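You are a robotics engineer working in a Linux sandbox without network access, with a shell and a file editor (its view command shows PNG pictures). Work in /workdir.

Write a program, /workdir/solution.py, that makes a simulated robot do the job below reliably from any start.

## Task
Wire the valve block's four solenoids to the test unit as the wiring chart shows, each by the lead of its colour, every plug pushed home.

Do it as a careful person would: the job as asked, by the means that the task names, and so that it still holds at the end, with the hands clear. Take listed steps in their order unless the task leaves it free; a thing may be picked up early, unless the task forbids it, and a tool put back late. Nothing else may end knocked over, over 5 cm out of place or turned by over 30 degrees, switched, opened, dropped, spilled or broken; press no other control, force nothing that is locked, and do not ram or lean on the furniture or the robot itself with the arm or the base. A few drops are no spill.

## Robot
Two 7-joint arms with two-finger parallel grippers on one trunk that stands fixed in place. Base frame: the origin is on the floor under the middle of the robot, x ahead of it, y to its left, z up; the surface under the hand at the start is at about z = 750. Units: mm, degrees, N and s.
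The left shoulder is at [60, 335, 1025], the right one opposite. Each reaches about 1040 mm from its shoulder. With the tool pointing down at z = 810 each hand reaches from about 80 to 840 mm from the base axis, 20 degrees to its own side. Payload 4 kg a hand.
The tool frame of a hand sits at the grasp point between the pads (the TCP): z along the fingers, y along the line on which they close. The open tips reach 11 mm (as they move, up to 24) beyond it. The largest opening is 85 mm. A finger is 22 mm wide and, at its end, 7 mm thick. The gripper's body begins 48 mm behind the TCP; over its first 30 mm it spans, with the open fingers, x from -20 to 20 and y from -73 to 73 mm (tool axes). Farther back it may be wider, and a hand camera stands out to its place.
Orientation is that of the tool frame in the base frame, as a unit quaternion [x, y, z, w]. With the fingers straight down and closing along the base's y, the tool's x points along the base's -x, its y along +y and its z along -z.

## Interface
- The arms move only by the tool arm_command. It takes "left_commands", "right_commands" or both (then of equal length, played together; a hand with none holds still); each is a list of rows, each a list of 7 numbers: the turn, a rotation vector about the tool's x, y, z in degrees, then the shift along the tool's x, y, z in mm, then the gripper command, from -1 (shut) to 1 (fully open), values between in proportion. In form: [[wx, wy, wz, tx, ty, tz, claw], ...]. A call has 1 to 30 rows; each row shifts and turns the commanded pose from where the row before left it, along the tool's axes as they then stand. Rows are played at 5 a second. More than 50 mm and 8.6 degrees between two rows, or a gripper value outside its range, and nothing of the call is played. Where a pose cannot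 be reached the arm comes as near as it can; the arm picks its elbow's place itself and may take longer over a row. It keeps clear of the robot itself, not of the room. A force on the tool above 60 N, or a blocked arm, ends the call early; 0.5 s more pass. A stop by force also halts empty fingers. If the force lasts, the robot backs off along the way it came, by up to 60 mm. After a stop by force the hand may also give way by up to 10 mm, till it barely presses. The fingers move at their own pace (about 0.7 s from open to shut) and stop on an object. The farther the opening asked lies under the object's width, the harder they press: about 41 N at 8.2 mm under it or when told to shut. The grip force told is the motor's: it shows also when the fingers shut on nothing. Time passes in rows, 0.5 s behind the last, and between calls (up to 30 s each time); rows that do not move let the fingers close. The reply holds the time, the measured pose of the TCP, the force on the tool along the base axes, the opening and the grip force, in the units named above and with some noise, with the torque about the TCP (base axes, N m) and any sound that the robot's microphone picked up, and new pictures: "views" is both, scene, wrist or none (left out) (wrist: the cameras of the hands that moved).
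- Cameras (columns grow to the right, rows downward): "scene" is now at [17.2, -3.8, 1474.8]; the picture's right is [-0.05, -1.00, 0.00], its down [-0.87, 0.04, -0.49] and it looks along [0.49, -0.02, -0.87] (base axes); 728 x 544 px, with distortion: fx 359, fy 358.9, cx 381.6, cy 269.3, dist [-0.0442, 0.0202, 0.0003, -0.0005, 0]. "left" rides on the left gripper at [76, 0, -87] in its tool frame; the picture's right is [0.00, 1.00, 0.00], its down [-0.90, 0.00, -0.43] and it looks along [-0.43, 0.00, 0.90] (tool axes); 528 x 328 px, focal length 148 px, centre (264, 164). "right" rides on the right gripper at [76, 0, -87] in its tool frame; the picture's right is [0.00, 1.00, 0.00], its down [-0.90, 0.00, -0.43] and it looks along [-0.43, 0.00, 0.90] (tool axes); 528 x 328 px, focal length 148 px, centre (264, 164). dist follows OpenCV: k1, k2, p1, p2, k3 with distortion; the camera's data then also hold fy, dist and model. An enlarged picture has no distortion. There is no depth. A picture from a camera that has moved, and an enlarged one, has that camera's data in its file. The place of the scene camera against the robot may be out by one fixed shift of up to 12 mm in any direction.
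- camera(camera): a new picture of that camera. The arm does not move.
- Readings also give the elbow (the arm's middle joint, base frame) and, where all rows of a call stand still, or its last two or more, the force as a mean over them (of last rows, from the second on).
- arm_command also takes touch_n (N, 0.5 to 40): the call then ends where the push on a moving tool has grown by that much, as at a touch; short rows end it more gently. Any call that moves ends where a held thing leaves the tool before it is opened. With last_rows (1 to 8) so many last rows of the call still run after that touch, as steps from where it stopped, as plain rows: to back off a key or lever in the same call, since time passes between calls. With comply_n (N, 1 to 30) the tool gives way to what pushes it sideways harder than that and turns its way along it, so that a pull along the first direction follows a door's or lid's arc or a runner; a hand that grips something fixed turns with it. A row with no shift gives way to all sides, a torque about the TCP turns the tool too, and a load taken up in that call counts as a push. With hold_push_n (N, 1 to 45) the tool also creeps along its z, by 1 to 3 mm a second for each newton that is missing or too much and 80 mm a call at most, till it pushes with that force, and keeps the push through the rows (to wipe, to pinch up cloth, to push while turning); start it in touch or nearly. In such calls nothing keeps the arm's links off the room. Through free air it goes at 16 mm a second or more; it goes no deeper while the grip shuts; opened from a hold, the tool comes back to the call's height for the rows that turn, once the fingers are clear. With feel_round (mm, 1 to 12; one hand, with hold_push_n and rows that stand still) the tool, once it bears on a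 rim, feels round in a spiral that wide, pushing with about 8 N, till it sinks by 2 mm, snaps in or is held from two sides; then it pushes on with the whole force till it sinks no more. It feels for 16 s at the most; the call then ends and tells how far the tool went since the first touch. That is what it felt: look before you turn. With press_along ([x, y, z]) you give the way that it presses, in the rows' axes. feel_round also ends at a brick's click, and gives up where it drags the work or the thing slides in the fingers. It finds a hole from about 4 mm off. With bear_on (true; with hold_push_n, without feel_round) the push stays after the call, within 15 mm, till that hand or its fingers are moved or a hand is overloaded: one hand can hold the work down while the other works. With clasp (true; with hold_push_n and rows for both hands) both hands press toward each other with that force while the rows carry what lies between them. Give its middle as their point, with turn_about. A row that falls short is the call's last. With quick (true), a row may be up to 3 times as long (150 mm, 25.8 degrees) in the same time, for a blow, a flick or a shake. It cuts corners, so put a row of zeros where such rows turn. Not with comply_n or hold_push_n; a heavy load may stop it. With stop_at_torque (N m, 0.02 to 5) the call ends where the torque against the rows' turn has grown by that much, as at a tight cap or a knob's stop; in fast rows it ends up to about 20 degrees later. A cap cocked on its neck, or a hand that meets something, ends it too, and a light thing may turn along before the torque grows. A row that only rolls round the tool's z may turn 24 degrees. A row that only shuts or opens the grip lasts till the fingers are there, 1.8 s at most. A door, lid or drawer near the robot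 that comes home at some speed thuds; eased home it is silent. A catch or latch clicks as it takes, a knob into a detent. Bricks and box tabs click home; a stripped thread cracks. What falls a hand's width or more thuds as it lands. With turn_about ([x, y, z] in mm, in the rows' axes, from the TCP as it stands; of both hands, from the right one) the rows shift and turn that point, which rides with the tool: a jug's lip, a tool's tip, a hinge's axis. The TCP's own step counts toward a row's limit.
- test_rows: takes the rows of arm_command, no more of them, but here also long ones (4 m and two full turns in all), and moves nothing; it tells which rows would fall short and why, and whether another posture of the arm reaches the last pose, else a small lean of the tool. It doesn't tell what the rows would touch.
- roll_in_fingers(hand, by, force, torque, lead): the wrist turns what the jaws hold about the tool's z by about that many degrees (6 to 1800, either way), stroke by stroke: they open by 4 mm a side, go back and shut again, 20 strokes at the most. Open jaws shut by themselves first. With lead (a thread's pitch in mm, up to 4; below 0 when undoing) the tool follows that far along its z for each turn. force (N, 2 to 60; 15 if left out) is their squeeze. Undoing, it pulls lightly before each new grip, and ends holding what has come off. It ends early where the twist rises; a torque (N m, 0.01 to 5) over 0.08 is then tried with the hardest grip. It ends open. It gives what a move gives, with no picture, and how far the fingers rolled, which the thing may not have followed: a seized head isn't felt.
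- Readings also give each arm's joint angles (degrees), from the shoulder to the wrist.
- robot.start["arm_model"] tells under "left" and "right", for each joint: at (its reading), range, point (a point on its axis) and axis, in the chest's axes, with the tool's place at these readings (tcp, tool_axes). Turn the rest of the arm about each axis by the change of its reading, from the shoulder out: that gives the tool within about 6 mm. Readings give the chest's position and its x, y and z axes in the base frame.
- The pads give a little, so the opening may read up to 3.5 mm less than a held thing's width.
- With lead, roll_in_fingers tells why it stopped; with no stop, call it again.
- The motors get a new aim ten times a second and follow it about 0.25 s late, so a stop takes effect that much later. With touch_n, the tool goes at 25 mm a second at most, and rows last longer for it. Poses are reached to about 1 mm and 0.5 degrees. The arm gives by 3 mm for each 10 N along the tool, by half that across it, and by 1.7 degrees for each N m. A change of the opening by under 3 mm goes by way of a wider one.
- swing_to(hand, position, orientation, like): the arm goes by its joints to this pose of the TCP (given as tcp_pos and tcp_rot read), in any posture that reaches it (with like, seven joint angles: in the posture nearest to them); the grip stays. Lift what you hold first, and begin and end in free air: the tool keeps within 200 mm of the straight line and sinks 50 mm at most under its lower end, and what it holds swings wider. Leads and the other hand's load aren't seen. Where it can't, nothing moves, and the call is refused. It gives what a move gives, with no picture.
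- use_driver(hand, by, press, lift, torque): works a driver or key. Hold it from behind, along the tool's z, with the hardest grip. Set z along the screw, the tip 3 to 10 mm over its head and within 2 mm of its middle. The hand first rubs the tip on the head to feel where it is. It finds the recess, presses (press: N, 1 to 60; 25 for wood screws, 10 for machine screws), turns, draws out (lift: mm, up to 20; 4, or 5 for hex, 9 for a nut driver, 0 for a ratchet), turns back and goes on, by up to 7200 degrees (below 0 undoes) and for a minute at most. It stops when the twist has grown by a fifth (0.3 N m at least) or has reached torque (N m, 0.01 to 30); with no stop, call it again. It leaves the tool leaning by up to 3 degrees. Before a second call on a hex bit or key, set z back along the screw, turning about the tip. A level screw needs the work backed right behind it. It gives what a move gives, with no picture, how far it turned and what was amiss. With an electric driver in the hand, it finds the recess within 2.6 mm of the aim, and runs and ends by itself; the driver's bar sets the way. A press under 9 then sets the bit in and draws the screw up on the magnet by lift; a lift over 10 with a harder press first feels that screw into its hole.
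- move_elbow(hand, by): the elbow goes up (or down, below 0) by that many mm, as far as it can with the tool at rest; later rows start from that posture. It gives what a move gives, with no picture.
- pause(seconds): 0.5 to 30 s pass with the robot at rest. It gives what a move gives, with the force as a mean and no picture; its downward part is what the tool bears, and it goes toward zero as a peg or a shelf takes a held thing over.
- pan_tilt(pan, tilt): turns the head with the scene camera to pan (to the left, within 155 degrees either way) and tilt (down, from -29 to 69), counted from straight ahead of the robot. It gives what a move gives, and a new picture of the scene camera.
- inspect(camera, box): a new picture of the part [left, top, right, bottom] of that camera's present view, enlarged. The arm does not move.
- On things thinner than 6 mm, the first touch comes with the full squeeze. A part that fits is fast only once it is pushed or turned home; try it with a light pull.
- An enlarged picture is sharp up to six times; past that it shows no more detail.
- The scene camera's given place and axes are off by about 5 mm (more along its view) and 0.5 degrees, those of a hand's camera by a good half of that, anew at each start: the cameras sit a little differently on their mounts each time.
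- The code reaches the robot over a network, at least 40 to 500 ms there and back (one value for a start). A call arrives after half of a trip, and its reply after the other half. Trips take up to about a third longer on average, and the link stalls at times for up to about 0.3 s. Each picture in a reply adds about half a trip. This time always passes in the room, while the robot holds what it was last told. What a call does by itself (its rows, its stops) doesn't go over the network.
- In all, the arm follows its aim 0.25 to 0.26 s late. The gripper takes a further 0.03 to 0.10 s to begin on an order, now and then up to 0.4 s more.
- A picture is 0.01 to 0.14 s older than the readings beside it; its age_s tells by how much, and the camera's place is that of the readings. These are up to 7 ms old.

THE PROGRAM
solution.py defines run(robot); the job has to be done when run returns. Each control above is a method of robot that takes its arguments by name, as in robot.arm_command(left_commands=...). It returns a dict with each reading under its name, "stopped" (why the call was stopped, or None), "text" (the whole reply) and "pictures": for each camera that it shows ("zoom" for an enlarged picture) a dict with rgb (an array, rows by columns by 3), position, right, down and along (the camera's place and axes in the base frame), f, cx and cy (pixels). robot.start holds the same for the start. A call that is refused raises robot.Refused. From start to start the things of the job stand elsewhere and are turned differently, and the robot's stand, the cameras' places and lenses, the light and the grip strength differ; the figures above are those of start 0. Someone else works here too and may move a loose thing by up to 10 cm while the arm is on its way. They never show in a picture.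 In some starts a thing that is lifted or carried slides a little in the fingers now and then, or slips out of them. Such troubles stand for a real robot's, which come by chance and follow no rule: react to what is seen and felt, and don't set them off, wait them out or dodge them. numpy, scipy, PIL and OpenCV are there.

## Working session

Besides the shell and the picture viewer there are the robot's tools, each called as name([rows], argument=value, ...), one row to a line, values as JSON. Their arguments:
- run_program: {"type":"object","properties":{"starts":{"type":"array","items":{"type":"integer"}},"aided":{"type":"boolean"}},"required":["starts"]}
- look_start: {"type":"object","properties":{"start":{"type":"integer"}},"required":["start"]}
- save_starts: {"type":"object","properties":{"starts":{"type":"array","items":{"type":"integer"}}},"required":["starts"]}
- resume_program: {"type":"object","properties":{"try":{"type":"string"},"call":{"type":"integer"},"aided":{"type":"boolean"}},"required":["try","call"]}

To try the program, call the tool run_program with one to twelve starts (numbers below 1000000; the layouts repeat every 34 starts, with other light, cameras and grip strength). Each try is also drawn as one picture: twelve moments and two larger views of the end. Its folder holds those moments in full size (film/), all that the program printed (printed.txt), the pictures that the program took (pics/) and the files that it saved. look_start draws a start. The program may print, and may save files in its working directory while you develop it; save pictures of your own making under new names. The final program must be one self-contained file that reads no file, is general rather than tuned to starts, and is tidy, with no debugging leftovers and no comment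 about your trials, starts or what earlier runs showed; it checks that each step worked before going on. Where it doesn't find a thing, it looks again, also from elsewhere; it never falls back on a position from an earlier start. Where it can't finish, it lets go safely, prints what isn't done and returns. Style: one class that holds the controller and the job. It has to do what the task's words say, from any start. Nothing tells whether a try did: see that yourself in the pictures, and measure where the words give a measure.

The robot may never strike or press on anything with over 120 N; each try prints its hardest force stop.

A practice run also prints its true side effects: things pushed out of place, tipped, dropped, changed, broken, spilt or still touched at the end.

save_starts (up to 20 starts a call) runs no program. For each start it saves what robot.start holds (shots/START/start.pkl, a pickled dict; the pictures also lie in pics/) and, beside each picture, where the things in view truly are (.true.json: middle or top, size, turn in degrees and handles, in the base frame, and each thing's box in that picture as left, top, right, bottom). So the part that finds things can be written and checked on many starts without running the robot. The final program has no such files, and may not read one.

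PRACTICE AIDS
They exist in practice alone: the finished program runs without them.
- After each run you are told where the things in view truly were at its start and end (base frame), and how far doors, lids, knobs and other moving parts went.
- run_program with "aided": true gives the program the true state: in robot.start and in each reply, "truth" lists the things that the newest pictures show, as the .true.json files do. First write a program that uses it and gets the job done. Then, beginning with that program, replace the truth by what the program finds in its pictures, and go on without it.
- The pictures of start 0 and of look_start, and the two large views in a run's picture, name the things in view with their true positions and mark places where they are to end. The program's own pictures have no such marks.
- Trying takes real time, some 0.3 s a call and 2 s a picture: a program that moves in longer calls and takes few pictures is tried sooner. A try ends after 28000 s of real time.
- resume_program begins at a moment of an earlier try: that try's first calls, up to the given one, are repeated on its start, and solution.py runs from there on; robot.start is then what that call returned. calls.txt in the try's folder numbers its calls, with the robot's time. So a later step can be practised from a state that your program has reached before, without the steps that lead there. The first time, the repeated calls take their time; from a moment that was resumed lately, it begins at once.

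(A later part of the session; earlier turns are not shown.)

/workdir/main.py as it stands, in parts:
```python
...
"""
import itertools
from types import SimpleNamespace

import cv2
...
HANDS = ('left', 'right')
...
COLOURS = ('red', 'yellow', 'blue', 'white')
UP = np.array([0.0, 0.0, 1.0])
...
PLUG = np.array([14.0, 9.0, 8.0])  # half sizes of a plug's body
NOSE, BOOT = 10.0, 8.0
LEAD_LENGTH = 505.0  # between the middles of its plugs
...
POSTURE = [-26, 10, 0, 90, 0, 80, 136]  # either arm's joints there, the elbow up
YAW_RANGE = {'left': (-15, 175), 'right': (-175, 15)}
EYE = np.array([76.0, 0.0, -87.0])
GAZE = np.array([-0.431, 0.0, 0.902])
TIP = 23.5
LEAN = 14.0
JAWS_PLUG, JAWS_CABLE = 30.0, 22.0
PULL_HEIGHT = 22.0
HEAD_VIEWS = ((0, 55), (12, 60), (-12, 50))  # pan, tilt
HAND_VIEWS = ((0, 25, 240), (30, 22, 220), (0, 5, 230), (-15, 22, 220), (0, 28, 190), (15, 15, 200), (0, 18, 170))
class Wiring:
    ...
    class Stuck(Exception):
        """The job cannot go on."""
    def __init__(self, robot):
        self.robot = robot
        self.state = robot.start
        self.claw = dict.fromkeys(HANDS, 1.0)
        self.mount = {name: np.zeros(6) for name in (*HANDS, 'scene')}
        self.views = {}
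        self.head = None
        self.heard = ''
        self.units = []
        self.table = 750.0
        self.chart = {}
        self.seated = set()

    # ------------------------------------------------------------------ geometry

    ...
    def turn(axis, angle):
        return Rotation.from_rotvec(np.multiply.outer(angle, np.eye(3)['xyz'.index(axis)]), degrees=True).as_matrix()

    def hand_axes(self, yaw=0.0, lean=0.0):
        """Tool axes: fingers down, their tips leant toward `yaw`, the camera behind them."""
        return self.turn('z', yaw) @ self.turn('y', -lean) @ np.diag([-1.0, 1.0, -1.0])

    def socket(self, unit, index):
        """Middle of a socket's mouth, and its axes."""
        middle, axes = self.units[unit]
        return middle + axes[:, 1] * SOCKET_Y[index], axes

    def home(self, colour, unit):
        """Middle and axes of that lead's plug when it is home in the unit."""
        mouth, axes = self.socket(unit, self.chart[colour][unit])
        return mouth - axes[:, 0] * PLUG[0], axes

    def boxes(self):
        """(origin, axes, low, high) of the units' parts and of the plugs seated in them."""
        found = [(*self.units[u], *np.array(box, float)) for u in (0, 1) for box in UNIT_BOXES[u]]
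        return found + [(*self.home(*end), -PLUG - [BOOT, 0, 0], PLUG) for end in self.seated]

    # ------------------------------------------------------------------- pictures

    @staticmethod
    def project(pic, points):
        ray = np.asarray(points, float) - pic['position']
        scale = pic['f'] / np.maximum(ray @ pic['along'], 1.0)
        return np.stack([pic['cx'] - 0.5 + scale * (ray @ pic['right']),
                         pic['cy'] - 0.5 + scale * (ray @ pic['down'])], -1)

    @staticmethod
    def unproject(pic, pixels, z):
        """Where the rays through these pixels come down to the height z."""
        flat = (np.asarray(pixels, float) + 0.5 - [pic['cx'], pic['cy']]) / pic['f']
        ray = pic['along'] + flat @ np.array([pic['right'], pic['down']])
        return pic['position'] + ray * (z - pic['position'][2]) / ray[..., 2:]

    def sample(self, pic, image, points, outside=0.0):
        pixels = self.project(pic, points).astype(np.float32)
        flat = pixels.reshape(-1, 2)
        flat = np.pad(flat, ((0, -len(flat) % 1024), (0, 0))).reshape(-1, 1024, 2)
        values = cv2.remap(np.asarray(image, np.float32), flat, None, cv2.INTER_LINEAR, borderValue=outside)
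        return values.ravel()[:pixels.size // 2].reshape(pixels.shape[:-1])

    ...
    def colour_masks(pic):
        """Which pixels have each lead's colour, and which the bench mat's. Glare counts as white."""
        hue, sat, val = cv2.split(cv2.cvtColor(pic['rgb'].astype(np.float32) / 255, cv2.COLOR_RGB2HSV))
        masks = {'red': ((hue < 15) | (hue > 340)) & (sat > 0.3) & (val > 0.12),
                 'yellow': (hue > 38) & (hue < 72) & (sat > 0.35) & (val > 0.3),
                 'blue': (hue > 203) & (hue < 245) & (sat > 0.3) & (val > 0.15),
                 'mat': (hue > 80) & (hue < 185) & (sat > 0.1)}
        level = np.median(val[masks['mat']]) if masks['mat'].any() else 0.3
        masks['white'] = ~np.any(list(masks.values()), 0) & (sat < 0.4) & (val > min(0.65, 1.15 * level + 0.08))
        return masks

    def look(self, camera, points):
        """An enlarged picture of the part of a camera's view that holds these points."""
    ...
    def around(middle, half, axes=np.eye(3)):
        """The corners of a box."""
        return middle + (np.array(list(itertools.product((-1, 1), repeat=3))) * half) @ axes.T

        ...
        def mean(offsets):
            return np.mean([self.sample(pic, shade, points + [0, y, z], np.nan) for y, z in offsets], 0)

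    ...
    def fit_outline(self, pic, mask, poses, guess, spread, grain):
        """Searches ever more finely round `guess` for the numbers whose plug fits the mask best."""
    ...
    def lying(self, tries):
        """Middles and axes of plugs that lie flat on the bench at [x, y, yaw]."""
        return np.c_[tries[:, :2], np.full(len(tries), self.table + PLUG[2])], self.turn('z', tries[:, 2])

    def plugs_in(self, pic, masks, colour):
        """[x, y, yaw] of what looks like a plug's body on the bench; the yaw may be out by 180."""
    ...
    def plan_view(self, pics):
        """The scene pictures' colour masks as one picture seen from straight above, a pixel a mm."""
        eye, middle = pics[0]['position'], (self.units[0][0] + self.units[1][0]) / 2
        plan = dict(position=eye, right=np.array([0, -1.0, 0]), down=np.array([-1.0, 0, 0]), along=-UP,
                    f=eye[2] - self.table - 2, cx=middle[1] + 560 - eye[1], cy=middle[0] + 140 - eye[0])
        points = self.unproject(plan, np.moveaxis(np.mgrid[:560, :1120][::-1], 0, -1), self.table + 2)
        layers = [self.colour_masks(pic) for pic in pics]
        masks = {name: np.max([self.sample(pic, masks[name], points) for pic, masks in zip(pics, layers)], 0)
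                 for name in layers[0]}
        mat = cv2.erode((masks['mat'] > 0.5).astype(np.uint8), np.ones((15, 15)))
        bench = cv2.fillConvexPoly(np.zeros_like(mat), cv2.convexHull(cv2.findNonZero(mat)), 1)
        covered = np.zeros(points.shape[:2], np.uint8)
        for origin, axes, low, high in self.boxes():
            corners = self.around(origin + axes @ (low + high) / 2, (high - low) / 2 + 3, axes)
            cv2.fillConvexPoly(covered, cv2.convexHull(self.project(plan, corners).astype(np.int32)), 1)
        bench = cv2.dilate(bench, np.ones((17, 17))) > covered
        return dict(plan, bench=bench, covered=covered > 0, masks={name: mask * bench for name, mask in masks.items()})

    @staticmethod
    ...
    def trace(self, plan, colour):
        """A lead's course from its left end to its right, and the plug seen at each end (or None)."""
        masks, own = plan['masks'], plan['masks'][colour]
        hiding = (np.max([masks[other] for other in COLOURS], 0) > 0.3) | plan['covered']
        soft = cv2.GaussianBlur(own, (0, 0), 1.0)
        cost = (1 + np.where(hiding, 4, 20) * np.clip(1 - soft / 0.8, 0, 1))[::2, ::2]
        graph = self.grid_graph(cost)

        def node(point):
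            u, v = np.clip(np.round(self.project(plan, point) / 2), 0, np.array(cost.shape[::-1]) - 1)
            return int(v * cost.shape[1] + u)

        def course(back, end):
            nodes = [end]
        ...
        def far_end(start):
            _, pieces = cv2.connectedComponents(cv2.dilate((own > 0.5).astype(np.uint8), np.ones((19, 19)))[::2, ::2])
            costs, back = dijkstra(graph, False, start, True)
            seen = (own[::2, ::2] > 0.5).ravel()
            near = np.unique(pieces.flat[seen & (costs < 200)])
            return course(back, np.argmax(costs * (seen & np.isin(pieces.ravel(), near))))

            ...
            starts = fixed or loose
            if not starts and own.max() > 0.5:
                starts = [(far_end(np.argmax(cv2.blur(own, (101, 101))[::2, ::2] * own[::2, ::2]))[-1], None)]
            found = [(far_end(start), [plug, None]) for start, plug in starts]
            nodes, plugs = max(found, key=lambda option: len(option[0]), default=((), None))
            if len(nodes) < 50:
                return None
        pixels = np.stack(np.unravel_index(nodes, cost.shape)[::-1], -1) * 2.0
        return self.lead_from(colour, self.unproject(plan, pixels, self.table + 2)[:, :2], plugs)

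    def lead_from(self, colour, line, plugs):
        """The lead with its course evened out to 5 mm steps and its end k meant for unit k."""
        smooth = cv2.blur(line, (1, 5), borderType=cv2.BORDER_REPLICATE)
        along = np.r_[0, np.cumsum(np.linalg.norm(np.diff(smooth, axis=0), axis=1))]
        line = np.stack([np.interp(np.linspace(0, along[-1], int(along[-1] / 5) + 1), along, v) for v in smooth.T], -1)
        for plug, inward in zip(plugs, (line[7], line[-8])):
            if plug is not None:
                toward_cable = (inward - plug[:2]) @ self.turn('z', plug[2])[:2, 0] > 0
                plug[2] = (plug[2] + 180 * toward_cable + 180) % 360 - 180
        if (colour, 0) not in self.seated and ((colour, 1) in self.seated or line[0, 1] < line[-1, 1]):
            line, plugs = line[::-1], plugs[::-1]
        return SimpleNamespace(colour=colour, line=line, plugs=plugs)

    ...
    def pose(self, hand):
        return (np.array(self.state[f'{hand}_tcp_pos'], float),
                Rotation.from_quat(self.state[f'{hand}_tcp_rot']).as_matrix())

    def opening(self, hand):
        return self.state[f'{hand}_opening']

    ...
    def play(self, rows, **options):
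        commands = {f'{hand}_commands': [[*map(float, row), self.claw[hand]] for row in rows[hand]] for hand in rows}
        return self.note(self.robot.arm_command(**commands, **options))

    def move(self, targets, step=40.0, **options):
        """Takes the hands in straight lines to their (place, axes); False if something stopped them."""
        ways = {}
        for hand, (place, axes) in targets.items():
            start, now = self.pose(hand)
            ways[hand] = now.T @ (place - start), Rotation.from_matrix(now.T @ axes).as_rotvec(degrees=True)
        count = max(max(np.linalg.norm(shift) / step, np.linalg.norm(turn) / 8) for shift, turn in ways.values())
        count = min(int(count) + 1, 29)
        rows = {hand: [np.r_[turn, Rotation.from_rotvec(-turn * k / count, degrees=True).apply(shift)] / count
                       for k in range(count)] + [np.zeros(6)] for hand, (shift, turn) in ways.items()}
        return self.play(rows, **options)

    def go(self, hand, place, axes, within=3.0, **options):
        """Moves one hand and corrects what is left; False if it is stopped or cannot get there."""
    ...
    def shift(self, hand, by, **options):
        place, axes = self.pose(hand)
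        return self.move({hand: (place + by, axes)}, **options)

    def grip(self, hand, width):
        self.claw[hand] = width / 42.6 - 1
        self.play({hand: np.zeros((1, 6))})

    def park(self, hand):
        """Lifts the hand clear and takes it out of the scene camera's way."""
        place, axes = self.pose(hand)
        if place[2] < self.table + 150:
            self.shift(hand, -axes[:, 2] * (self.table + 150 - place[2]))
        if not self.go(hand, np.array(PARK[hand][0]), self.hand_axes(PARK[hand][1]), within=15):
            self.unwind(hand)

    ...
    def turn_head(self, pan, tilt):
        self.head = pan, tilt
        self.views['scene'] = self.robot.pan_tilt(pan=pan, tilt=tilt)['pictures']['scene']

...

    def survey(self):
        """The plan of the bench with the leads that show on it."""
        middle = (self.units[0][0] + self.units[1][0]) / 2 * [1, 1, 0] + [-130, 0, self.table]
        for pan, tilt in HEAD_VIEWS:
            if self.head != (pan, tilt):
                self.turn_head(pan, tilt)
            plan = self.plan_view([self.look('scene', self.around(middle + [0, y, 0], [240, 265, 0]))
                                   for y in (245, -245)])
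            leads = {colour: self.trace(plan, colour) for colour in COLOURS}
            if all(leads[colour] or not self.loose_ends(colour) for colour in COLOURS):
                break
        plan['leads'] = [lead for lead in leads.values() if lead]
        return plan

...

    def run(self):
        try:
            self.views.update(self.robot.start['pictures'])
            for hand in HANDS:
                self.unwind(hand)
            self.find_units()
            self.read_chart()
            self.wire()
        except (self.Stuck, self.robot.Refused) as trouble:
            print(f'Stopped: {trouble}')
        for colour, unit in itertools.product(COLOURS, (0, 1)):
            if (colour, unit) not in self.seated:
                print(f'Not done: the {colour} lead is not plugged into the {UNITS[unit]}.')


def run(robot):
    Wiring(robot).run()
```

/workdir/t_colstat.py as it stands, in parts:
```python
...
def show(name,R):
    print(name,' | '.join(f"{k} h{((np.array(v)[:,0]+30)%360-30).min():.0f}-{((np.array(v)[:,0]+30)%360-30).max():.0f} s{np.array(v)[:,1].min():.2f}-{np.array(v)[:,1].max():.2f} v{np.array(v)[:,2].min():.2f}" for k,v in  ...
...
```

```bash
cd /workdir && cp main.py main_v1.py && python3 - <<'E'
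import re
s=open('main.py').read()
def rep(a,b,n=1):
    global s
    assert s.count(a)==n,(a,s.count(a))
    s=s.replace(a,b)
rep("import itertools\nfrom types","import itertools\nfrom collections import Counter, namedtuple\nfrom types")
rep("""YAW_RANGE = {'left': (-15, 175), 'right': (-175, 15)}
""","""SHOULDER = np.array([60.0, 335.0, 1025.0])
WRIST = 309.5  # from the TCP back to the wrist's middle
REACH = (258.0, 712.0)  # of the wrist, from the shoulder
""")
rep("""LEAN = 14.0
JAWS_PLUG, JAWS_CABLE = 30.0, 22.0
PULL_HEIGHT = 22.0
""","""LIFT = 26.0  # of a plug or cable that is moved across the bench

# Ways to take hold: the hand's turn against the thing and its lean, how far behind the thing's
# middle and how high over the bench the finger tips come, and how wide they open.
Grasp = namedtuple('Grasp', 'spin lean back gap jaws')
BY_SIDES = [Grasp(0, lean, 2.0, 2.0, 30.0) for lean in (14, 22, 30)]
BY_ENDS = [Grasp(spin, lean, np.copysign(5, lean), 9.3, 36.0) for lean in (14, -14, 22, -22) for spin in (90, -90)]
BY_CABLE = [Grasp(spin, 0, 0.0, 1.0, 22.0) for spin in (0, 180)]

""")
rep("""        self.seated = set()
""","""        self.seated = set()
        self.tries = Counter()
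""")
rep("""    # ------------------------------------------------------------------- pictures
""","""    def taken_up(self, colour, unit):
        \"\"\"The box that a seated plug and the hanging start of its cable fill.\"\"\"
        return (*self.home(colour, unit), -PLUG - [45, 6, 0], PLUG + [0, 6, 0])

    # ------------------------------------------------------------------- pictures
""")
rep("""        masks = {'red': ((hue < 15) | (hue > 340)) & (sat > 0.3) & (val > 0.12),
                 'yellow': (hue > 38) & (hue < 72) & (sat > 0.35) & (val > 0.3),
                 'blue': (hue > 203) & (hue < 245) & (sat > 0.3) & (val > 0.15),
                 'mat': (hue > 80) & (hue < 185) & (sat > 0.1)}
        level = np.median(val[masks['mat']]) if masks['mat'].any() else 0.3
        masks['white'] = ~np.any(list(masks.values()), 0) & (sat < 0.4) & (val > min(0.65, 1.15 * level + 0.08))
        return masks
""","""        tinted = sat > np.where(val > 0.9, 0.15, 0.33)
        masks = {'red': ((hue < 15) | (hue > 340)) & tinted & (val > 0.12),
                 'yellow': (hue > 38) & (hue < 72) & tinted & (val > 0.3),
                 'blue': (hue > 203) & (hue < 245) & tinted & (val > 0.15),
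                 'mat': (hue > 80) & (hue < 185) & (sat > 0.1)}
        level = np.median(val[masks['mat']]) if masks['mat'].any() else 0.3
        pale = ~np.any(list(masks.values()), 0) & (sat < 0.4) & (val > min(0.65, 1.15 * level + 0.08))
        return dict(masks, white=cv2.morphologyEx(pale.astype(np.uint8), cv2.MORPH_OPEN, np.ones((3, 3))) > 0,
                    lit=val > 0.3)
""")
rep("""        covered = np.zeros(points.shape[:2], np.uint8)
        for origin, axes, low, high in self.boxes():
            corners = self.around(origin + axes @ (low + high) / 2, (high - low) / 2 + 3, axes)
            cv2.fillConvexPoly(covered, cv2.convexHull(self.project(plan, corners).astype(np.int32)), 1)
        bench = cv2.dilate(bench, np.ones((17, 17))) > covered
        return dict(plan, bench=bench, covered=covered > 0, masks={name: mask * bench for name, mask in masks.items()})
""","""        covered, above_plugs = np.zeros_like(mat), np.zeros_like(mat)
        for origin, axes, low, high in self.boxes():
            corners = self.around(origin + axes @ (low + high) / 2, (high - low) / 2 + 3, axes)
            cv2.fillConvexPoly(covered, cv2.convexHull(self.project(plan, corners).astype(np.int32)), 1)
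            if corners[:, 2].max() > self.table + 30:
                corners[:, 2] = np.maximum(corners[:, 2], self.table + 22)
            cv2.fillConvexPoly(above_plugs, cv2.convexHull(self.project(plan, corners).astype(np.int32)), 1)
        bench = cv2.dilate(bench, np.ones((17, 17))) > covered
        shown = bench | (covered > above_plugs) & (masks['lit'] > 0.5)
        return dict(plan, bench=bench, covered=covered > 0, masks={name: mask * shown for name, mask in masks.items()})
""")
rep("np.where(hiding, 4, 20)","np.where(hiding, 9, 20)")
rep("(costs < 200)","(costs < 300)")
rep("return self.lead_from(colour, self.unproject","return self.lead_from(plan, colour, self.unproject")
rep("def lead_from(self, colour, line, plugs):","""def faces_away(self, pic, mask, plug):
        \"\"\"Between -1 and 1: how much more of its cable shows behind the plug than in front of it.\"\"\"
        (middle,), (axes,) = self.lying(plug[None])
        along, across = np.meshgrid(np.arange(25.0, 34), np.arange(-5.0, 6))
        front, behind = (self.sample(pic, mask, middle + np.stack([side * along, across, 0 * along], -1) @ axes.T)
                         for side in (1, -1))
        return behind.max(0).mean() - front.max(0).mean()

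    def lead_from(self, plan, colour, line, plugs):""")
rep("""                toward_cable = (inward - plug[:2]) @ self.turn('z', plug[2])[:2, 0] > 0
                plug[2] = (plug[2] + 180 * toward_cable + 180) % 360 - 180
""","""                toward_cable = np.sign((inward - plug[:2]) @ self.turn('z', plug[2])[:2, 0])
                reverse = self.faces_away(plan, plan['masks'][colour], plug) < 0.4 * toward_cable
                plug[2] = (plug[2] + 180 * reverse + 180) % 360 - 180
""")
open('main.py','w').write(s)
E
time OMP_NUM_THREADS=1 python3 t_reg.py 'runs/00[78]_start*'
```

```text
008_start6/p026 ['blue0 none']
008_start6/p031 ['white1 [6, -4, 1] z758']
008_start6/p050 ['blue1 [6, -4, 5] z759']
63 surveys 318 plugs 3 bad
real	1m31.291s
user	2m52.304s
sys	0m6.365s
```

```bash
cd /workdir && python3 - <<'E'
s=open('main.py').read()
i=s.index("    def survey(self):")
new='''    def how_far_out(self, pics, colour, unit):
        """How far a plug stands out of its socket, or None if it does not show there."""
        home, frame = self.home(colour, unit)
        pic = min(pics, key=lambda pic: np.linalg.norm(self.project(pic, home) - np.array(pic['rgb'].shape[1::-1]) / 2))
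        masks = self.colour_masks(pic)

        def poses(tries):
            return home + tries @ frame.T[:2], np.tile(frame, (len(tries), 1, 1))

        (along, _), score = max((self.fit_outline(pic, mask, poses, (-3, 0), (6, 2), 0.8)
                                 for mask in (masks[colour], masks[colour] | masks['white'])), key=lambda fit: fit[1])
        return -along if score > 0.2 else None

    def survey(self):
        """The plan of the bench with the leads that show on it. Plugs that have come out are struck off."""
        middle = (self.units[0][0] + self.units[1][0]) / 2 * [1, 1, 0] + [-130, 0, self.table]
        for pan, tilt in HEAD_VIEWS:
            if self.head != (pan, tilt):
                self.turn_head(pan, tilt)
            pics = [self.look('scene', self.around(middle + [0, y, 0], [240, 265, 0])) for y in (245, -245)]
            out = {end: self.how_far_out(pics, *end) for end in self.seated}
            if None in out.values() and (pan, tilt) != HEAD_VIEWS[-1]:
                continue
            self.seated = {end for end in out if out[end] is not None}
            plan = self.plan_view(pics)
            leads = {colour: self.trace(plan, colour) for colour in COLOURS}
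            if all(leads[colour] or not self.loose_ends(colour) for colour in COLOURS):
                break
        return dict(plan, out=out, leads=[lead for lead in leads.values() if lead])

    # ------------------------------------------------------------------- planning

    def loose_ends(self, colour):
        return [unit for unit in (0, 1) if (colour, unit) not in self.seated]

    def hands_for(self, unit):
        """Both hands, the one on that unit's side first."""
        return HANDS if self.units[unit][0][1] > self.units[1 - unit][0][1] else HANDS[::-1]

    @staticmethod
    def in_reach(hand, places, axes, most_yaw=240):
        """Whether the arm can take these poses, its wrist neither too near the shoulder nor wound up."""
        side = 1 if hand == 'left' else -1
        wrists = places - axes[..., 2] * WRIST - SHOULDER * [1, side, 1]
        distance = np.linalg.norm(wrists, axis=-1)
        bearing = side * np.degrees(np.arctan2(wrists[..., 1], wrists[..., 0]))
        yaw = (side * np.degrees(np.arctan2(-axes[..., 0, 1], axes[..., 1, 1])) + 110) % 360 - 110
        return (REACH[0] < distance) & (distance < REACH[1]) & (bearing - 18 < yaw) & (yaw < most_yaw)

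    def clearance(self, places, axes, jaws, boxes):
        """How far the hand and its camera keep from the boxes at each pose and on the way down to it."""
        hand = [(x * (11 if h < 35 else 20), y * np.interp(h, (0, 20, 38, 51, 94), (7, 13, 19, 31, 52)) + y * jaws / 2,
                 TIP - h) for h in (0, 12, 25, 38, 51, 65, 80, 94) for x in (-1, 0, 1) for y in (-1, -0.65, 0.65, 1)]
        hand = np.r_[hand, self.around(EYE, [20, 25, 20]), self.around([0, 0, -100], [35, 35, 10])]
        nearest = np.full(len(places), 50.0)
        for origin, frame, low, high in boxes:
            near = np.linalg.norm((places - origin)[:, :2], axis=1) < 170 + np.abs([low, high]).max()
            local = (places[near, None] + hand @ axes[near].transpose(0, 2, 1) - origin) @ frame
            outside = np.maximum(np.maximum(low - local, 0) * [1, 1, 0], local - high)
            nearest[near] = np.minimum(nearest[near], np.linalg.norm(outside, axis=2).min(1))
        return nearest

    def obstacles(self, plan, lead):
        """Boxes round all that is solid on the bench, other than this lead's loose plugs."""
        boxes = self.boxes() + [self.taken_up(*end) for end in self.seated]
        for other in plan['leads']:
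            for plug in other.plugs:
                if other is not lead and plug is not None:
                    middle, axes = self.lying(plug[None])
                    boxes.append((middle[0], axes[0], -PLUG, PLUG))
                    boxes.append((middle[0], axes[0], np.array([-22.0, -4, -4]), np.array([24.0, 5, 4])))
        things = cv2.morphologyEx((plan['bench'] & (plan['masks']['mat'] < 0.5)).astype(np.uint8),
                                  cv2.MORPH_OPEN, np.ones((11, 11)))
        lines = np.concatenate([other.line for other in plan['leads']])
        for u, v, width, height, _ in cv2.connectedComponentsWithStats(things)[2][1:]:
            middle = self.unproject(plan, (u + width / 2, v + height / 2), self.table)
            if max(width, height) < 130 and np.linalg.norm(lines - middle[:2], axis=1).min() > 20:
                half = np.array([height / 2, width / 2, 35])
                boxes.append((middle, np.eye(3), -half, half))
        return boxes

    def grasp_poses(self, spots, grasp):
        """Hand poses that take hold of what lies at each [x, y, yaw]."""
        lean = np.radians(grasp.lean)
        rise = grasp.gap + TIP * np.cos(lean) + 11 * abs(np.sin(lean)) - PLUG[2]
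        frames = self.turn('z', spots[:, 2] + grasp.spin)
        return (self.lying(spots)[0] + frames @ [-grasp.back - rise * np.tan(lean), 0, rise],
                frames @ self.hand_axes(0, grasp.lean))

    def room_for(self, hand, grasp, spots, boxes, most_yaw=240):
        """The hand's clearance when it takes hold at each spot, or -50 where it cannot reach."""
        places, axes = self.grasp_poses(spots, grasp)
        return np.where(self.in_reach(hand, places, axes, most_yaw), self.clearance(places, axes, grasp.jaws, boxes), -50)

    def find_grasp(self, plug, unit, boxes, to_socket=None):
        """A (hand, grasp) that takes the plug with room to spare and, if asked, can bring it to a socket."""
        options = []
        for (k, hand), (n, grasp) in itertools.product(enumerate(self.hands_for(unit)),
                                                       enumerate(BY_SIDES + ([] if to_socket else BY_ENDS))):
            room = self.room_for(hand, grasp, plug[None], boxes, 175 if to_socket else 240)[0]
            if to_socket:
                home, frame = self.home(*to_socket)
                axes = frame @ self.hand_axes(0, grasp.lean)
                if not self.in_reach(hand, home - axes[:, 2] * 20 - np.outer((0, 45), frame[:, 0]), axes).all():
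                    continue
            if room > (3 if to_socket else 1.5):
                options.append((min(room, 6) - 2 * k - 0.3 * n, hand, grasp))
        return max(options, key=lambda option: option[0])[1:] if options else None

    def ease(self, plan, lead, unit, spots, boxes):
        """By how much a plug that lay at each spot would be clear of all that hinders taking it up."""
        free = (plan['bench'] | plan['covered']).astype(np.uint8)
        lines = [self.project(plan, np.c_[other.line, np.full(len(other.line), self.table + 2)]).astype(np.int32)
                 for other in plan['leads'] if other is not lead]
        middles = np.c_[spots[:, :2], np.full(len(spots), self.table + 2)]
        inland, off_cables = (self.sample(plan, cv2.distanceTransform(mask, cv2.DIST_L2, 3), middles)
                              for mask in (free, cv2.polylines(np.ones_like(free), lines, False, 0)))
        room = self.room_for(self.hands_for(unit)[0], BY_SIDES[0], spots, boxes, 160)
        return np.minimum(room - 3, 20) + np.minimum(off_cables - 25, 8) + 2 * np.minimum(inland - 40, 0)

    def cables_near(self, plan, lead, spot, half):
        """Colours of the other leads that run through the rectangle round `spot` ([x, y, yaw])."""
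        return [other.colour for other in plan['leads'] if other is not lead
                and (abs((other.line - spot[:2]) @ self.turn('z', spot[2])[:2, :2]) < half).all(1).any()]

    def lies_under(self, pic, masks, plug, colours):
        """Whether a cable of one of these colours shows on top of the plug."""
        (middle,), (axes,) = self.lying(plug[None])
        along, across = np.meshgrid(np.arange(-12.0, 13), np.arange(-7.0, 8))
        top = middle + np.stack([along, across, np.full_like(along, PLUG[2] + 1)], -1) @ axes.T
        return any(self.sample(pic, masks[colour], top).mean() > 0.06 for colour in colours)

    def hidden_by(self, plan, lead, other):
        """On how many of its steps a lead shows the other's colour instead of its own."""
        points = np.c_[lead.line[5:-5], np.full(len(lead.line) - 10, self.table + 2)]
        points = np.concatenate([points[:-1] + share * np.diff(points, axis=0) for share in (0, 0.2, 0.4, 0.6, 0.8)])
        own, over = (self.sample(plan, plan['masks'][one.colour], points) for one in (lead, other))
        return np.sum((own < 0.2) & (over > 0.6))

    @staticmethod
    def end_of(lead, unit):
        """[x, y, yaw] of a lead's plug; guessed from the cable if the plug does not show."""
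        end, inner = lead.line[[0, 6] if unit == 0 else [-1, -7]]
        guess = np.r_[end, np.degrees(np.arctan2(*(end - inner)[::-1]))]
        return guess if lead.plugs[unit] is None else lead.plugs[unit]

    def blocked_by(self, spot, boxes):
        return self.clearance(*self.grasp_poses(spot[None], BY_SIDES[0]), BY_SIDES[0].jaws, boxes)[0] < 5

    def harm(self, plan, lead, unit):
        """How much seating this plug now would block, cover or sweep along the plugs that still lie about."""
        second = len(self.loose_ends(lead.colour)) == 1
        inward = self.units[unit][1][:2, 0]
        feet = np.array([self.home(lead.colour, u)[0][:2] - 60 * inward for u in ((0, 1) if second else (unit,))])
        bulge = np.sqrt(max((LEAD_LENGTH - 120) ** 2 - np.sum((feet[0] - feet[-1]) ** 2), 0)) / 2.3
        course = lead.line[::1 - 2 * unit][:None if second else 70]
        swept = cv2.convexHull(np.r_[course, feet, feet - second * bulge * inward].astype(np.float32))
        cost = 0.0
        for other in plan['leads']:
            for end in self.loose_ends(other.colour):
                spot = self.end_of(other, end)
                if other is not lead or end != unit:
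                    cost += 5 * self.blocked_by(spot, [self.taken_up(lead.colour, unit)])
                if other is not lead:
                    cost += 0.8 * (cv2.pointPolygonTest(swept, tuple(spot[:2]), True) > -15)
            if other is not lead and len(self.loose_ends(other.colour)) == 2:
                cost += 0.4 * (self.hidden_by(plan, lead, other) > self.hidden_by(plan, other, lead) + 1)
        return cost - 0.3 * second - lead.plugs[unit][0] / 2000

    def steps_for(self, plan, lead, unit):
        """(cost, action, its further arguments) for each way to get on with a loose plug."""
        plug, boxes = lead.plugs[unit], self.obstacles(plan, lead)
        steps = [(3.5, self.draw_out, ())]
        if plug is not None and not self.lies_under(plan, plan['masks'], plug, self.cables_near(plan, lead, plug, 24)):
            direct = self.find_grasp(plug, unit, boxes, (lead.colour, unit))
            anyhow = direct or self.find_grasp(plug, unit, boxes)
            if direct:
                steps.append((self.harm(plan, lead, unit), self.plug_in, direct))
            in_the_way = self.blocked_by(plug, [self.taken_up(*end) for end in itertools.product(COLOURS, (0, 1))])
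            if anyhow:
                steps.append((1.0 if not direct else 2.0 if in_the_way else 3.0, self.lay_aside, anyhow))
        return [(cost + 1.6 * self.tries[action, lead.colour, unit], action, more) for cost, action, more in steps]

    def spot_for(self, plan, lead, unit, hand, grasp):
        """[x, y, yaw] nearby where the hand can lay the plug so that it is easy to take up again."""
        plug, boxes = lead.plugs[unit], self.obstacles(plan, lead)
        course = lead.line[::1 - 2 * unit]
        places = plug[:2] + np.mgrid[-160:161:10, -160:161:10].reshape(2, -1).T
        way = places - course[min(26, len(course) - 1)]
        spots = np.c_[places, np.degrees(np.arctan2(way[:, 1], way[:, 0]))]
        stretch = np.linalg.norm(places - course[-1], axis=1) - np.linalg.norm(course[0] - course[-1])
        wired = [self.taken_up(*end) for end in itertools.product(COLOURS, (0, 1))]
        score = (self.ease(plan, lead, unit, spots, boxes + wired) - 0.1 * np.linalg.norm(places - plug[:2], axis=1)
                 - 0.1 * np.maximum(stretch, 0) - 0.1 * np.maximum(110 - np.linalg.norm(way, axis=1), 0)
                 + 5 * np.minimum(self.room_for(hand, grasp, spots, boxes) - 8, 0))
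        if len(self.loose_ends(lead.colour)) == 1:
            score -= np.maximum(np.linalg.norm(places - course[-1], axis=1) - 0.85 * LEAD_LENGTH, 0)
        return spots[score.argmax()]

    @staticmethod
    def drag(chains, held, step):
        """Moves the held link of each chain by its step; the other links follow where they are pulled."""
        chains[np.arange(len(chains)), held] += step
        links = range(chains.shape[1])
        for link, leader in [*zip(links[1:], links), *zip(links[-2::-1], links[::-1])]:
            offset = chains[:, link] - chains[:, leader]
            excess = np.maximum(1 - 5.05 / np.maximum(np.hypot(*offset.T), 1e-6), 0)
            chains[:, link] -= offset * (excess * ((link - held) * (link - leader) > 0))[:, None]

    def plan_pull(self, plan, lead, unit):
        """(hand, grasp, [x, y, yaw], shift): where to pinch the cable and how to pull so that the plug comes free."""
        line, boxes, pinches = lead.line, self.obstacles(plan, lead), []
        for link in range(9, len(line) - 9, 4):
            spot = np.r_[line[link], np.degrees(np.arctan2(*(line[link + 2] - line[link - 2])[::-1]))]
            if not self.cables_near(plan, lead, spot, (15, 17)):
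                pinches += [(hand, grasp, link, spot) for hand in HANDS[::1 if spot[1] > 0 else -1] for grasp in BY_CABLE
                            if self.room_for(hand, grasp, spot[None], boxes)[0] > 6][:1]
        angles = np.radians(np.arange(0, 360, 15))
        steps, best = 5 * np.c_[np.cos(angles), np.sin(angles)], (-np.inf,)
        held = np.repeat([link for _, _, link, _ in pinches], len(steps)).astype(int)
        chains, results = np.tile(line, (len(held), 1, 1)), []
        for count in range(1, 57):
            self.drag(chains, held, np.tile(steps, (len(pinches), 1)))
            if count % 4 == 0:
                results.append(chains[:, [[0, 6], [-1, -7]]].reshape(-1, len(steps), 2, 2, 2))
        shifts = 4 * np.arange(1, len(results) + 1)[:, None, None] * steps
        for (hand, grasp, _, spot), ends in zip(pinches, np.swapaxes(results, 0, 1)):
            spots = np.c_[spot[:2] + shifts.reshape(-1, 2), np.full(shifts.size // 2, spot[2])]
            middles = np.c_[spots[:, :2], np.full(len(spots), self.table)]
            possible = (self.room_for(hand, grasp, spots, boxes) > 4) & (self.sample(plan, plan['bench'], middles) > 0.5)
            possible = np.logical_and.accumulate(possible.reshape(shifts.shape[:2])).ravel()
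            score = -0.08 * np.linalg.norm(shifts, axis=2).ravel()
            for end, (places, inner) in enumerate(ends.reshape(-1, 2, 2, 2).transpose(1, 2, 0, 3)):
                moved = np.linalg.norm(places - line[-end], axis=1)
                possible &= moved > 35 if end == unit else (moved < 1) | (end in self.loose_ends(lead.colour))
                if end in self.loose_ends(lead.colour) and possible.any():
                    plugs = np.c_[places, np.degrees(np.arctan2(*(places - inner).T[::-1]))][possible]
                    score[possible] += (1 if end == unit else 0.4) * self.ease(plan, lead, end, plugs, boxes)
            k = np.argmax(np.where(possible, score, -np.inf))
            if possible[k] and score[k] > best[0]:
                best = score[k], hand, grasp, spot, np.r_[shifts.reshape(-1, 2)[k], 0]
        return best[1:] or None

    # -------------------------------------------------------------------- the job

    def look_down(self, hand, spot, grasp):
        """Opens the hand for a grasp and looks at the spot from straight above."""
        self.claw[hand] = grasp.jaws / 42.6 - 1
        axes = self.hand_axes(spot[2] + grasp.spin)
        self.go(hand, np.r_[spot[:2], self.table + 245] - axes @ EYE, axes, within=10)
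        return self.look(hand, self.around(np.r_[spot[:2], self.table], [50, 50, 0], axes))

    def descend(self, hand, place, axes):
        """Lowers the open hand onto a pose; False if it cannot get within a few mm of it."""
        if not (self.go(hand, place + UP * 110, axes) and self.go(hand, place + UP * 22, axes, within=1, touch_n=5)):
            return False
        self.go(hand, place, axes, within=0.7, touch_n=4)
        return self.pose(hand)[0][2] < place[2] + 4

    def draw_out(self, plan, lead, unit):
        """Pinches the cable and pulls the plug away from what keeps the hand off it."""
        pull = self.plan_pull(plan, lead, unit)
        if pull is None:
            return
        hand, grasp, spot, way = pull
        pic = self.look_down(hand, spot, grasp)
        (place,), (axes,) = self.grasp_poses(spot[None], grasp)
        offsets = np.arange(-10, 10.1, 0.5)
        strip = (place - UP * (TIP - 1) + np.outer(offsets, axes[:, 1]))[:, None] + np.outer((-8, 0, 8), axes[:, 0])
        shows = self.sample(pic, self.colour_masks(pic)[lead.colour], strip).mean(1)
        if shows.sum() > 3 and self.descend(hand, place + UP * 5 + axes[:, 1] * np.average(offsets, weights=shows), axes):
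            self.shift(hand, -UP * 10, step=2, touch_n=3)
            self.shift(hand, UP * 0.8)
            self.grip(hand, 0)
            self.shift(hand, UP * LIFT, touch_n=5)
            self.shift(hand, way, touch_n=5)
            self.shift(hand, -UP * (LIFT - 8), touch_n=4)
            self.grip(hand, grasp.jaws)
        self.park(hand)

    def pick(self, plan, lead, unit, hand, grasp):
        """Takes hold of a lying plug; gives its middle and axes in the tool frame, or None."""
        plug = lead.plugs[unit]
        pic = self.look_down(hand, plug, grasp)
        masks = self.colour_masks(pic)
        near = [seen for seen in self.plugs_in(pic, masks, lead.colour) if np.linalg.norm(seen[:2] - plug[:2]) < 12]
        if not near or abs((near[0][2] - plug[2] + 90) % 180 - 90) > 25:
            return None
        plug = np.r_[near[0][:2], plug[2] + (near[0][2] - plug[2] + 90) % 180 - 90]
        if (self.faces_away(pic, masks[lead.colour], plug) < -0.5
                or self.lies_under(pic, masks, plug, self.cables_near(plan, lead, plug, 30))):
            return None
        if self.cables_near(plan, lead, plug, (18, 28)):
            grasp = grasp._replace(gap=max(grasp.gap, 5.5))
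        (place,), (axes,) = self.grasp_poses(plug[None], grasp)
        if not self.descend(hand, place, axes):
            return None
        self.grip(hand, 0)
        if not (25 < self.opening(hand) < 29.5 if grasp.spin else abs(self.opening(hand) - 2 * PLUG[1]) < 1.2):
            return None
        place, axes = self.pose(hand)
        middle = axes.T @ (np.r_[plug[:2], self.table + PLUG[2]] - place) * [1, 0, 1]
        return middle, self.hand_axes(grasp.spin, np.degrees(np.arcsin(-axes[2, 0]))).T

    def holding(self, hand):
        return self.opening(hand) > 2 * PLUG[2] - 2

    @staticmethod
    def pose_for(hold, middle, axes):
        """The hand's pose that puts the plug it holds at that middle with those axes."""
        tool = axes @ hold[1].T
        return middle - tool @ hold[0], tool

    def lay_down(self, hand, hold, spot, lift):
        """Takes the held plug to a spot at that height and lowers it onto the bench."""
        (middle,), (axes,) = self.lying(spot[None])
        place, tool = self.pose_for(hold, middle, axes)
        self.shift(hand, UP * (place[2] + lift - self.pose(hand)[0][2]), touch_n=5)
        if self.holding(hand):
            self.move({hand: (place + UP * lift, tool)}, touch_n=5)
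        if self.holding(hand):
            self.shift(hand, UP * (place[2] + 0.5 - self.pose(hand)[0][2]), touch_n=3)

    def lay_aside(self, plan, lead, unit, hand, grasp):
        """Moves a plug to where it can be taken up properly and is in no other plug's way."""
        spot = self.spot_for(plan, lead, unit, hand, grasp)
        hold = self.pick(plan, lead, unit, hand, grasp)
        if hold:
            self.lay_down(hand, hold, spot, LIFT)
        self.grip(hand, grasp.jaws)
        self.park(hand)

    def carry(self, hand, hold, home, frame):
        """Takes the held plug over the other leads to a place in front of its socket."""
        if not self.shift(hand, UP * 55, touch_n=6):
            return False
        depth = (home - self.pose(hand)[0]) @ frame[:, 0]
        if depth < 60 and not self.shift(hand, frame[:, 0] * (depth - 60), touch_n=6):
            return False
        return self.move({hand: self.pose_for(hold, home + frame @ [-40, 0, 25], frame)}, touch_n=6)

    def push(self, hand, frame, **options):
        self.play({hand: np.zeros((10, 6))}, hold_push_n=20,
                  press_along=[float(v) for v in self.pose(hand)[1].T @ frame[:, 0]], **options)

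    def insert(self, hand, hold, home, frame):
        """Pushes the held plug into its socket; True once it has clicked home."""
        for attempt in range(3):
            if not (self.go(hand, *self.pose_for(hold, home - frame[:, 0] * 24, frame), touch_n=6)
                    and self.go(hand, *self.pose_for(hold, home - frame[:, 0] * (NOSE + 3.5), frame), within=0.5)):
                return False
            clicks = self.heard.count('snap')
            self.push(hand, frame, feel_round=4 + 2 * attempt)
            place, axes = self.pose(hand)
            if self.heard.count('snap') > clicks and (home - place - axes @ hold[0]) @ frame[:, 0] < 4:
                return True
            self.shift(hand, -frame[:, 0] * 16, step=4)
            if not self.holding(hand):
                return False
        return False

    def plug_in(self, plan, lead, unit, hand, grasp):
        home, frame = self.home(lead.colour, unit)
        hold = self.pick(plan, lead, unit, hand, grasp)
        if hold and self.carry(hand, hold, home, frame) and self.insert(hand, hold, home, frame):
            self.seated.add((lead.colour, unit))
        elif hold and self.holding(hand):
            self.shift(hand, -frame[:, 0] * 15, touch_n=5)
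            self.lay_down(hand, hold, self.spot_for(plan, lead, unit, hand, grasp), 55)
        self.grip(hand, grasp.jaws - 3)
        self.park(hand)

    def press_home(self, colour, unit, out):
        """Takes hold of a plug that stands in its socket and pushes it in again."""
        hand, grasp = self.hands_for(unit)[0], BY_SIDES[0]
        home, frame = self.home(colour, unit)
        axes = frame @ self.hand_axes(0, grasp.lean)
        place = home - frame[:, 0] * (out + 1 + grasp.back) - axes[:, 2] * (TIP - 3)
        self.claw[hand] = grasp.jaws / 42.6 - 1
        if self.go(hand, place + UP * 150, axes) and self.descend(hand, place, axes):
            self.grip(hand, 0)
            self.push(hand, frame)
            self.grip(hand, grasp.jaws - 3)
        self.park(hand)

    def wire(self):
        """Looks at the bench anew before each step, and takes the one that disturbs least."""
        while True:
            plan = self.survey()
            popped, self.heard = 'pop' in self.heard, ''
            doubtful = [end for end in sorted(self.seated) if popped or plan['out'][end] > 2.5]
            for end in doubtful:
                self.tries[end] += 1
                if self.tries[end] > 6:
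                    self.seated.remove(end)
                    raise self.Stuck('a plug does not stay home')
                self.press_home(*end, plan['out'][end])
            if doubtful:
                continue
            steps = [(cost, action, lead, unit, more) for lead in plan['leads'] for unit in self.loose_ends(lead.colour)
                     for cost, action, more in self.steps_for(plan, lead, unit)]
            if not steps:
                return
            cost, action, lead, unit, more = min(steps, key=lambda step: step[0])
            if cost > 9:
                raise self.Stuck('nothing that was tried has helped')
            self.tries[action, lead.colour, unit] += 1
            action(plan, lead, unit, *more)

'''
j=s.index("    def run(self):")
s=s[:i]+new+s[j:]
a='''        return self.play(rows, **options)

    def go('''
b='''        force = np.array([self.state[f'{hand}_ft_force'] for hand in targets])
        if self.play(rows, **options):
            return True
        lasting = np.linalg.norm([self.state[f'{hand}_ft_force'] for hand in targets] - force)
        brushed = 'touch' in self.state['stopped'] and lasting < 2 and again > 0
        return brushed and self.move(targets, step, again - 1, **options)

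    def go('''
assert a in s
s=s.replace(a,b).replace("def move(self, targets, step=40.0, **options):","def move(self, targets, step=40.0, again=2, **options):")
open('main.py','w').write(s)
E
cat runs/00[789]_start*/log.txt | grep '#' | grep -o "e1[0-9][0-9][0-9] .*" | cut -c7-150 | sed 's/[0-9.-]\+/N/g' | sort | uniq -c | sort -rn | head -20; grep -h "touch_n" runs/008_start*/log.txt | grep -i "stopp\|touched\|grown" | cut -c1-330 | head -8
```

```text
   1780  
     18 stopped in row N (right hand): it sank and bears again, or is held from two sides; the commanded pose is now the measured one ['the right tool 
     18 stopped in row N (left hand): it sank and bears again, or is held from two sides; the commanded pose is now the measured one ['the left tool we
     10 stopped in row N (right hand): the force on the tool changed by as much as was asked; the commanded pose now lies on the row's line, as far alon
      9 stopped in row N (left hand): the force on the tool changed by as much as was asked; the commanded pose now lies on the row's line, as far along
      2  ['heard: pop']
      1 stopped in row N (left hand): the held thing left the tool; the commanded pose is now the measured one ['stopped in row N (left hand): the held 
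   #33 t52 arm_c l {'touch_n': 3} [467.2, 252.9, 774.0] F[-0.3, 0.8, 0.9] o21.7 j[15, 38, 6, 112, -7, 30, 92] e1354 stopped in row 8 (left hand): the force on the tool changed by as much as was asked; the commanded pose now lies on the row's line, as far along as the tool got ["stopped in row 8 (left hand): the force on the tool
   #35 t59 arm_c r {'touch_n': 3} [443.9, -36.6, 774.2] F[-0.6, 0.1, 0.9] o22.3 j[27, 45, -16, 98, 18, 40, 25] e1324 stopped in row 8 (right hand): the force on the tool changed by as much as was asked; the commanded pose now lies on the row's line, as far along as the tool got ["stopped in row 8 (right hand): the force on the t
   #56 t97 arm_c r {'touch_n': 3} [475.6, -77.6, 773.8] F[-0.5, 0.1, 0.9] o22.1 j[21, 45, -16, 97, 18, 40, 52] e1324 stopped in row 8 (right hand): the force on the tool changed by as much as was asked; the commanded pose now lies on the row's line, as far along as the tool got ["stopped in row 8 (right hand): the force on the t
   #204 t391 arm_c r {'touch_n': 4} [422.4, -232.7, 784.1] F[-0.7, 0.0, 0.3] o17.9 j[-14, 42, -46, 122, 61, 39, 103] e1337 stopped in row 3 (right hand): the force on the tool changed by as much as was asked; the commanded pose now lies on the row's line, as far along as the tool got ["stopped in row 3 (right hand): the force on
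   #33 t59 arm_c l {'touch_n': 3} [595.0, -83.0, 774.3] F[-0.1, -0.2, 0.5] o21.5 j[36, 66, -6, 46, 7, 69, 50] e1196 stopped in row 9 (left hand): the force on the tool changed by as much as was asked; the commanded pose now lies on the row's line, as far along as the tool got ["stopped in row 9 (left hand): the force on the tool
   #102 t189 arm_c r {'touch_n': 3} [557.7, 14.1, 774.2] F[0.1, 0.4, 1.3] o22.0 j[22, 59, -27, 69, 27, 58, 52] e1244 stopped in row 8 (right hand): the force on the tool changed by as much as was asked; the commanded pose now lies on the row's line, as far along as the tool got ["stopped in row 8 (right hand): the force on the t
   #79 t171 arm_c r {'touch_n': 3} [524.0, -283.5, 774.2] F[0.2, -0.1, 0.2] o21.7 j[-11, 45, -25, 101, 28, 40, 66] e1319 stopped in row 8 (right hand): the force on the tool changed by as much as was asked; the commanded pose now lies on the row's line, as far along as the tool got ["stopped in row 8 (right hand): the force on t
   #33 t54 arm_c l {'touch_n': 3} [514.1, -85.1, 774.1] F[-0.1, 0.3, 0.2] o21.8 j[45, 57, 6, 67, -5, 57, 41] e1255 stopped in row 9 (left hand): the force on the tool changed by as much as was asked; the commanded pose now lies on the row's line, as far along as the tool got ["stopped in row 9 (left hand): the force on the tool 
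```

```bash
cd /workdir && grep -B3 -A4 "held thing left" runs/00[789]_start*/log.txt | cut -c1-260; grep -h "force on the tool changed" runs/00[78]_start*/log.txt | grep -v "touch_n': 3" | cut -c1-130
```

```text
runs/009_start3/log.txt-   #44 t59 arm_c l {'touch_n': 4} [352.6, 64.1, 783.2] F[0.0, 0.6, -0.2] o27.5 j[72, 40, 10, 119, 44, 32, -20] e1346  
runs/009_start3/log.txt-   #45 t60 arm_c l {'touch_n': 4} [353.6, 63.8, 783.4] F[0.2, 0.0, -1.1] o27.5 j[72, 40, 10, 119, 44, 33, -20] e1345  
runs/009_start3/log.txt-   #46 t61 arm_c l  [351.8, 61.6, 786.6] F[-3.8, -1.4, 9.2] o0.0 j[72, 40, 10, 119, 44, 34, -20] e1347  
runs/009_start3/log.txt:   #47 t62 arm_c l  [353.5, 63.7, 806.2] F[0.1, -0.3, 0.1] o0.0 j[71, 37, 9, 118, 43, 36, -17] e1360 stopped in row 2 (left hand): the held thing left the tool; the commanded pose is now the measured one ['stopped in row 2 (left hand): 
runs/009_start3/log.txt-   pic p008_left_roll
runs/009_start3/log.txt-INHAND roll [-2.  0. 20.] true-belief [ 0.4  4.9 33.3] tilt 90 yaw 3.0 size [18.0, 16.0, 46.0]
runs/009_start3/log.txt-   #49 t63 arm_c l  [353.5, 60.5, 786.6] F[-3.6, -2.7, 23.9] o0.0 j[72, 40, 11, 119, 45, 33, -21] e1345  
runs/009_start3/log.txt-   #50 t65 arm_c l  [353.2, 60.6, 787.0] F[0.1, -1.3, 0.2] o28.0 j[73, 40, 11, 119, 45, 33, -21] e1347  
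   #196 t357 arm_c r {'touch_n': 6} [385.0, -255.5, 803.2] F[-0.1, -0.3, 0.5] o17.6 j[-1, 37, -37, 122, 50, 46, 20] stopped in row
   #197 t358 arm_c r {'touch_n': 5} [385.2, -255.4, 803.3] F[-0.2, -0.6, -0.5] o17.6 j[-1, 37, -37, 122, 50, 46, 20] stopped in ro
   #198 t359 arm_c r {'touch_n': 4} [384.8, -256.0, 794.0] F[-0.3, 0.3, -0.9] o17.6 j[-1, 38, -35, 122, 51, 45, 19] stopped in row
   #204 t391 arm_c r {'touch_n': 4} [422.4, -232.7, 784.1] F[-0.7, 0.0, 0.3] o17.9 j[-14, 42, -46, 122, 61, 39, 103] e1337 stopped
   #182 t342 arm_c l {'touch_n': 4} [425.2, 65.8, 779.9] F[-0.5, -0.6, 0.8] o18.0 j[27, 39, -18, 112, 39, 28, 105] e1354 stopped i
```

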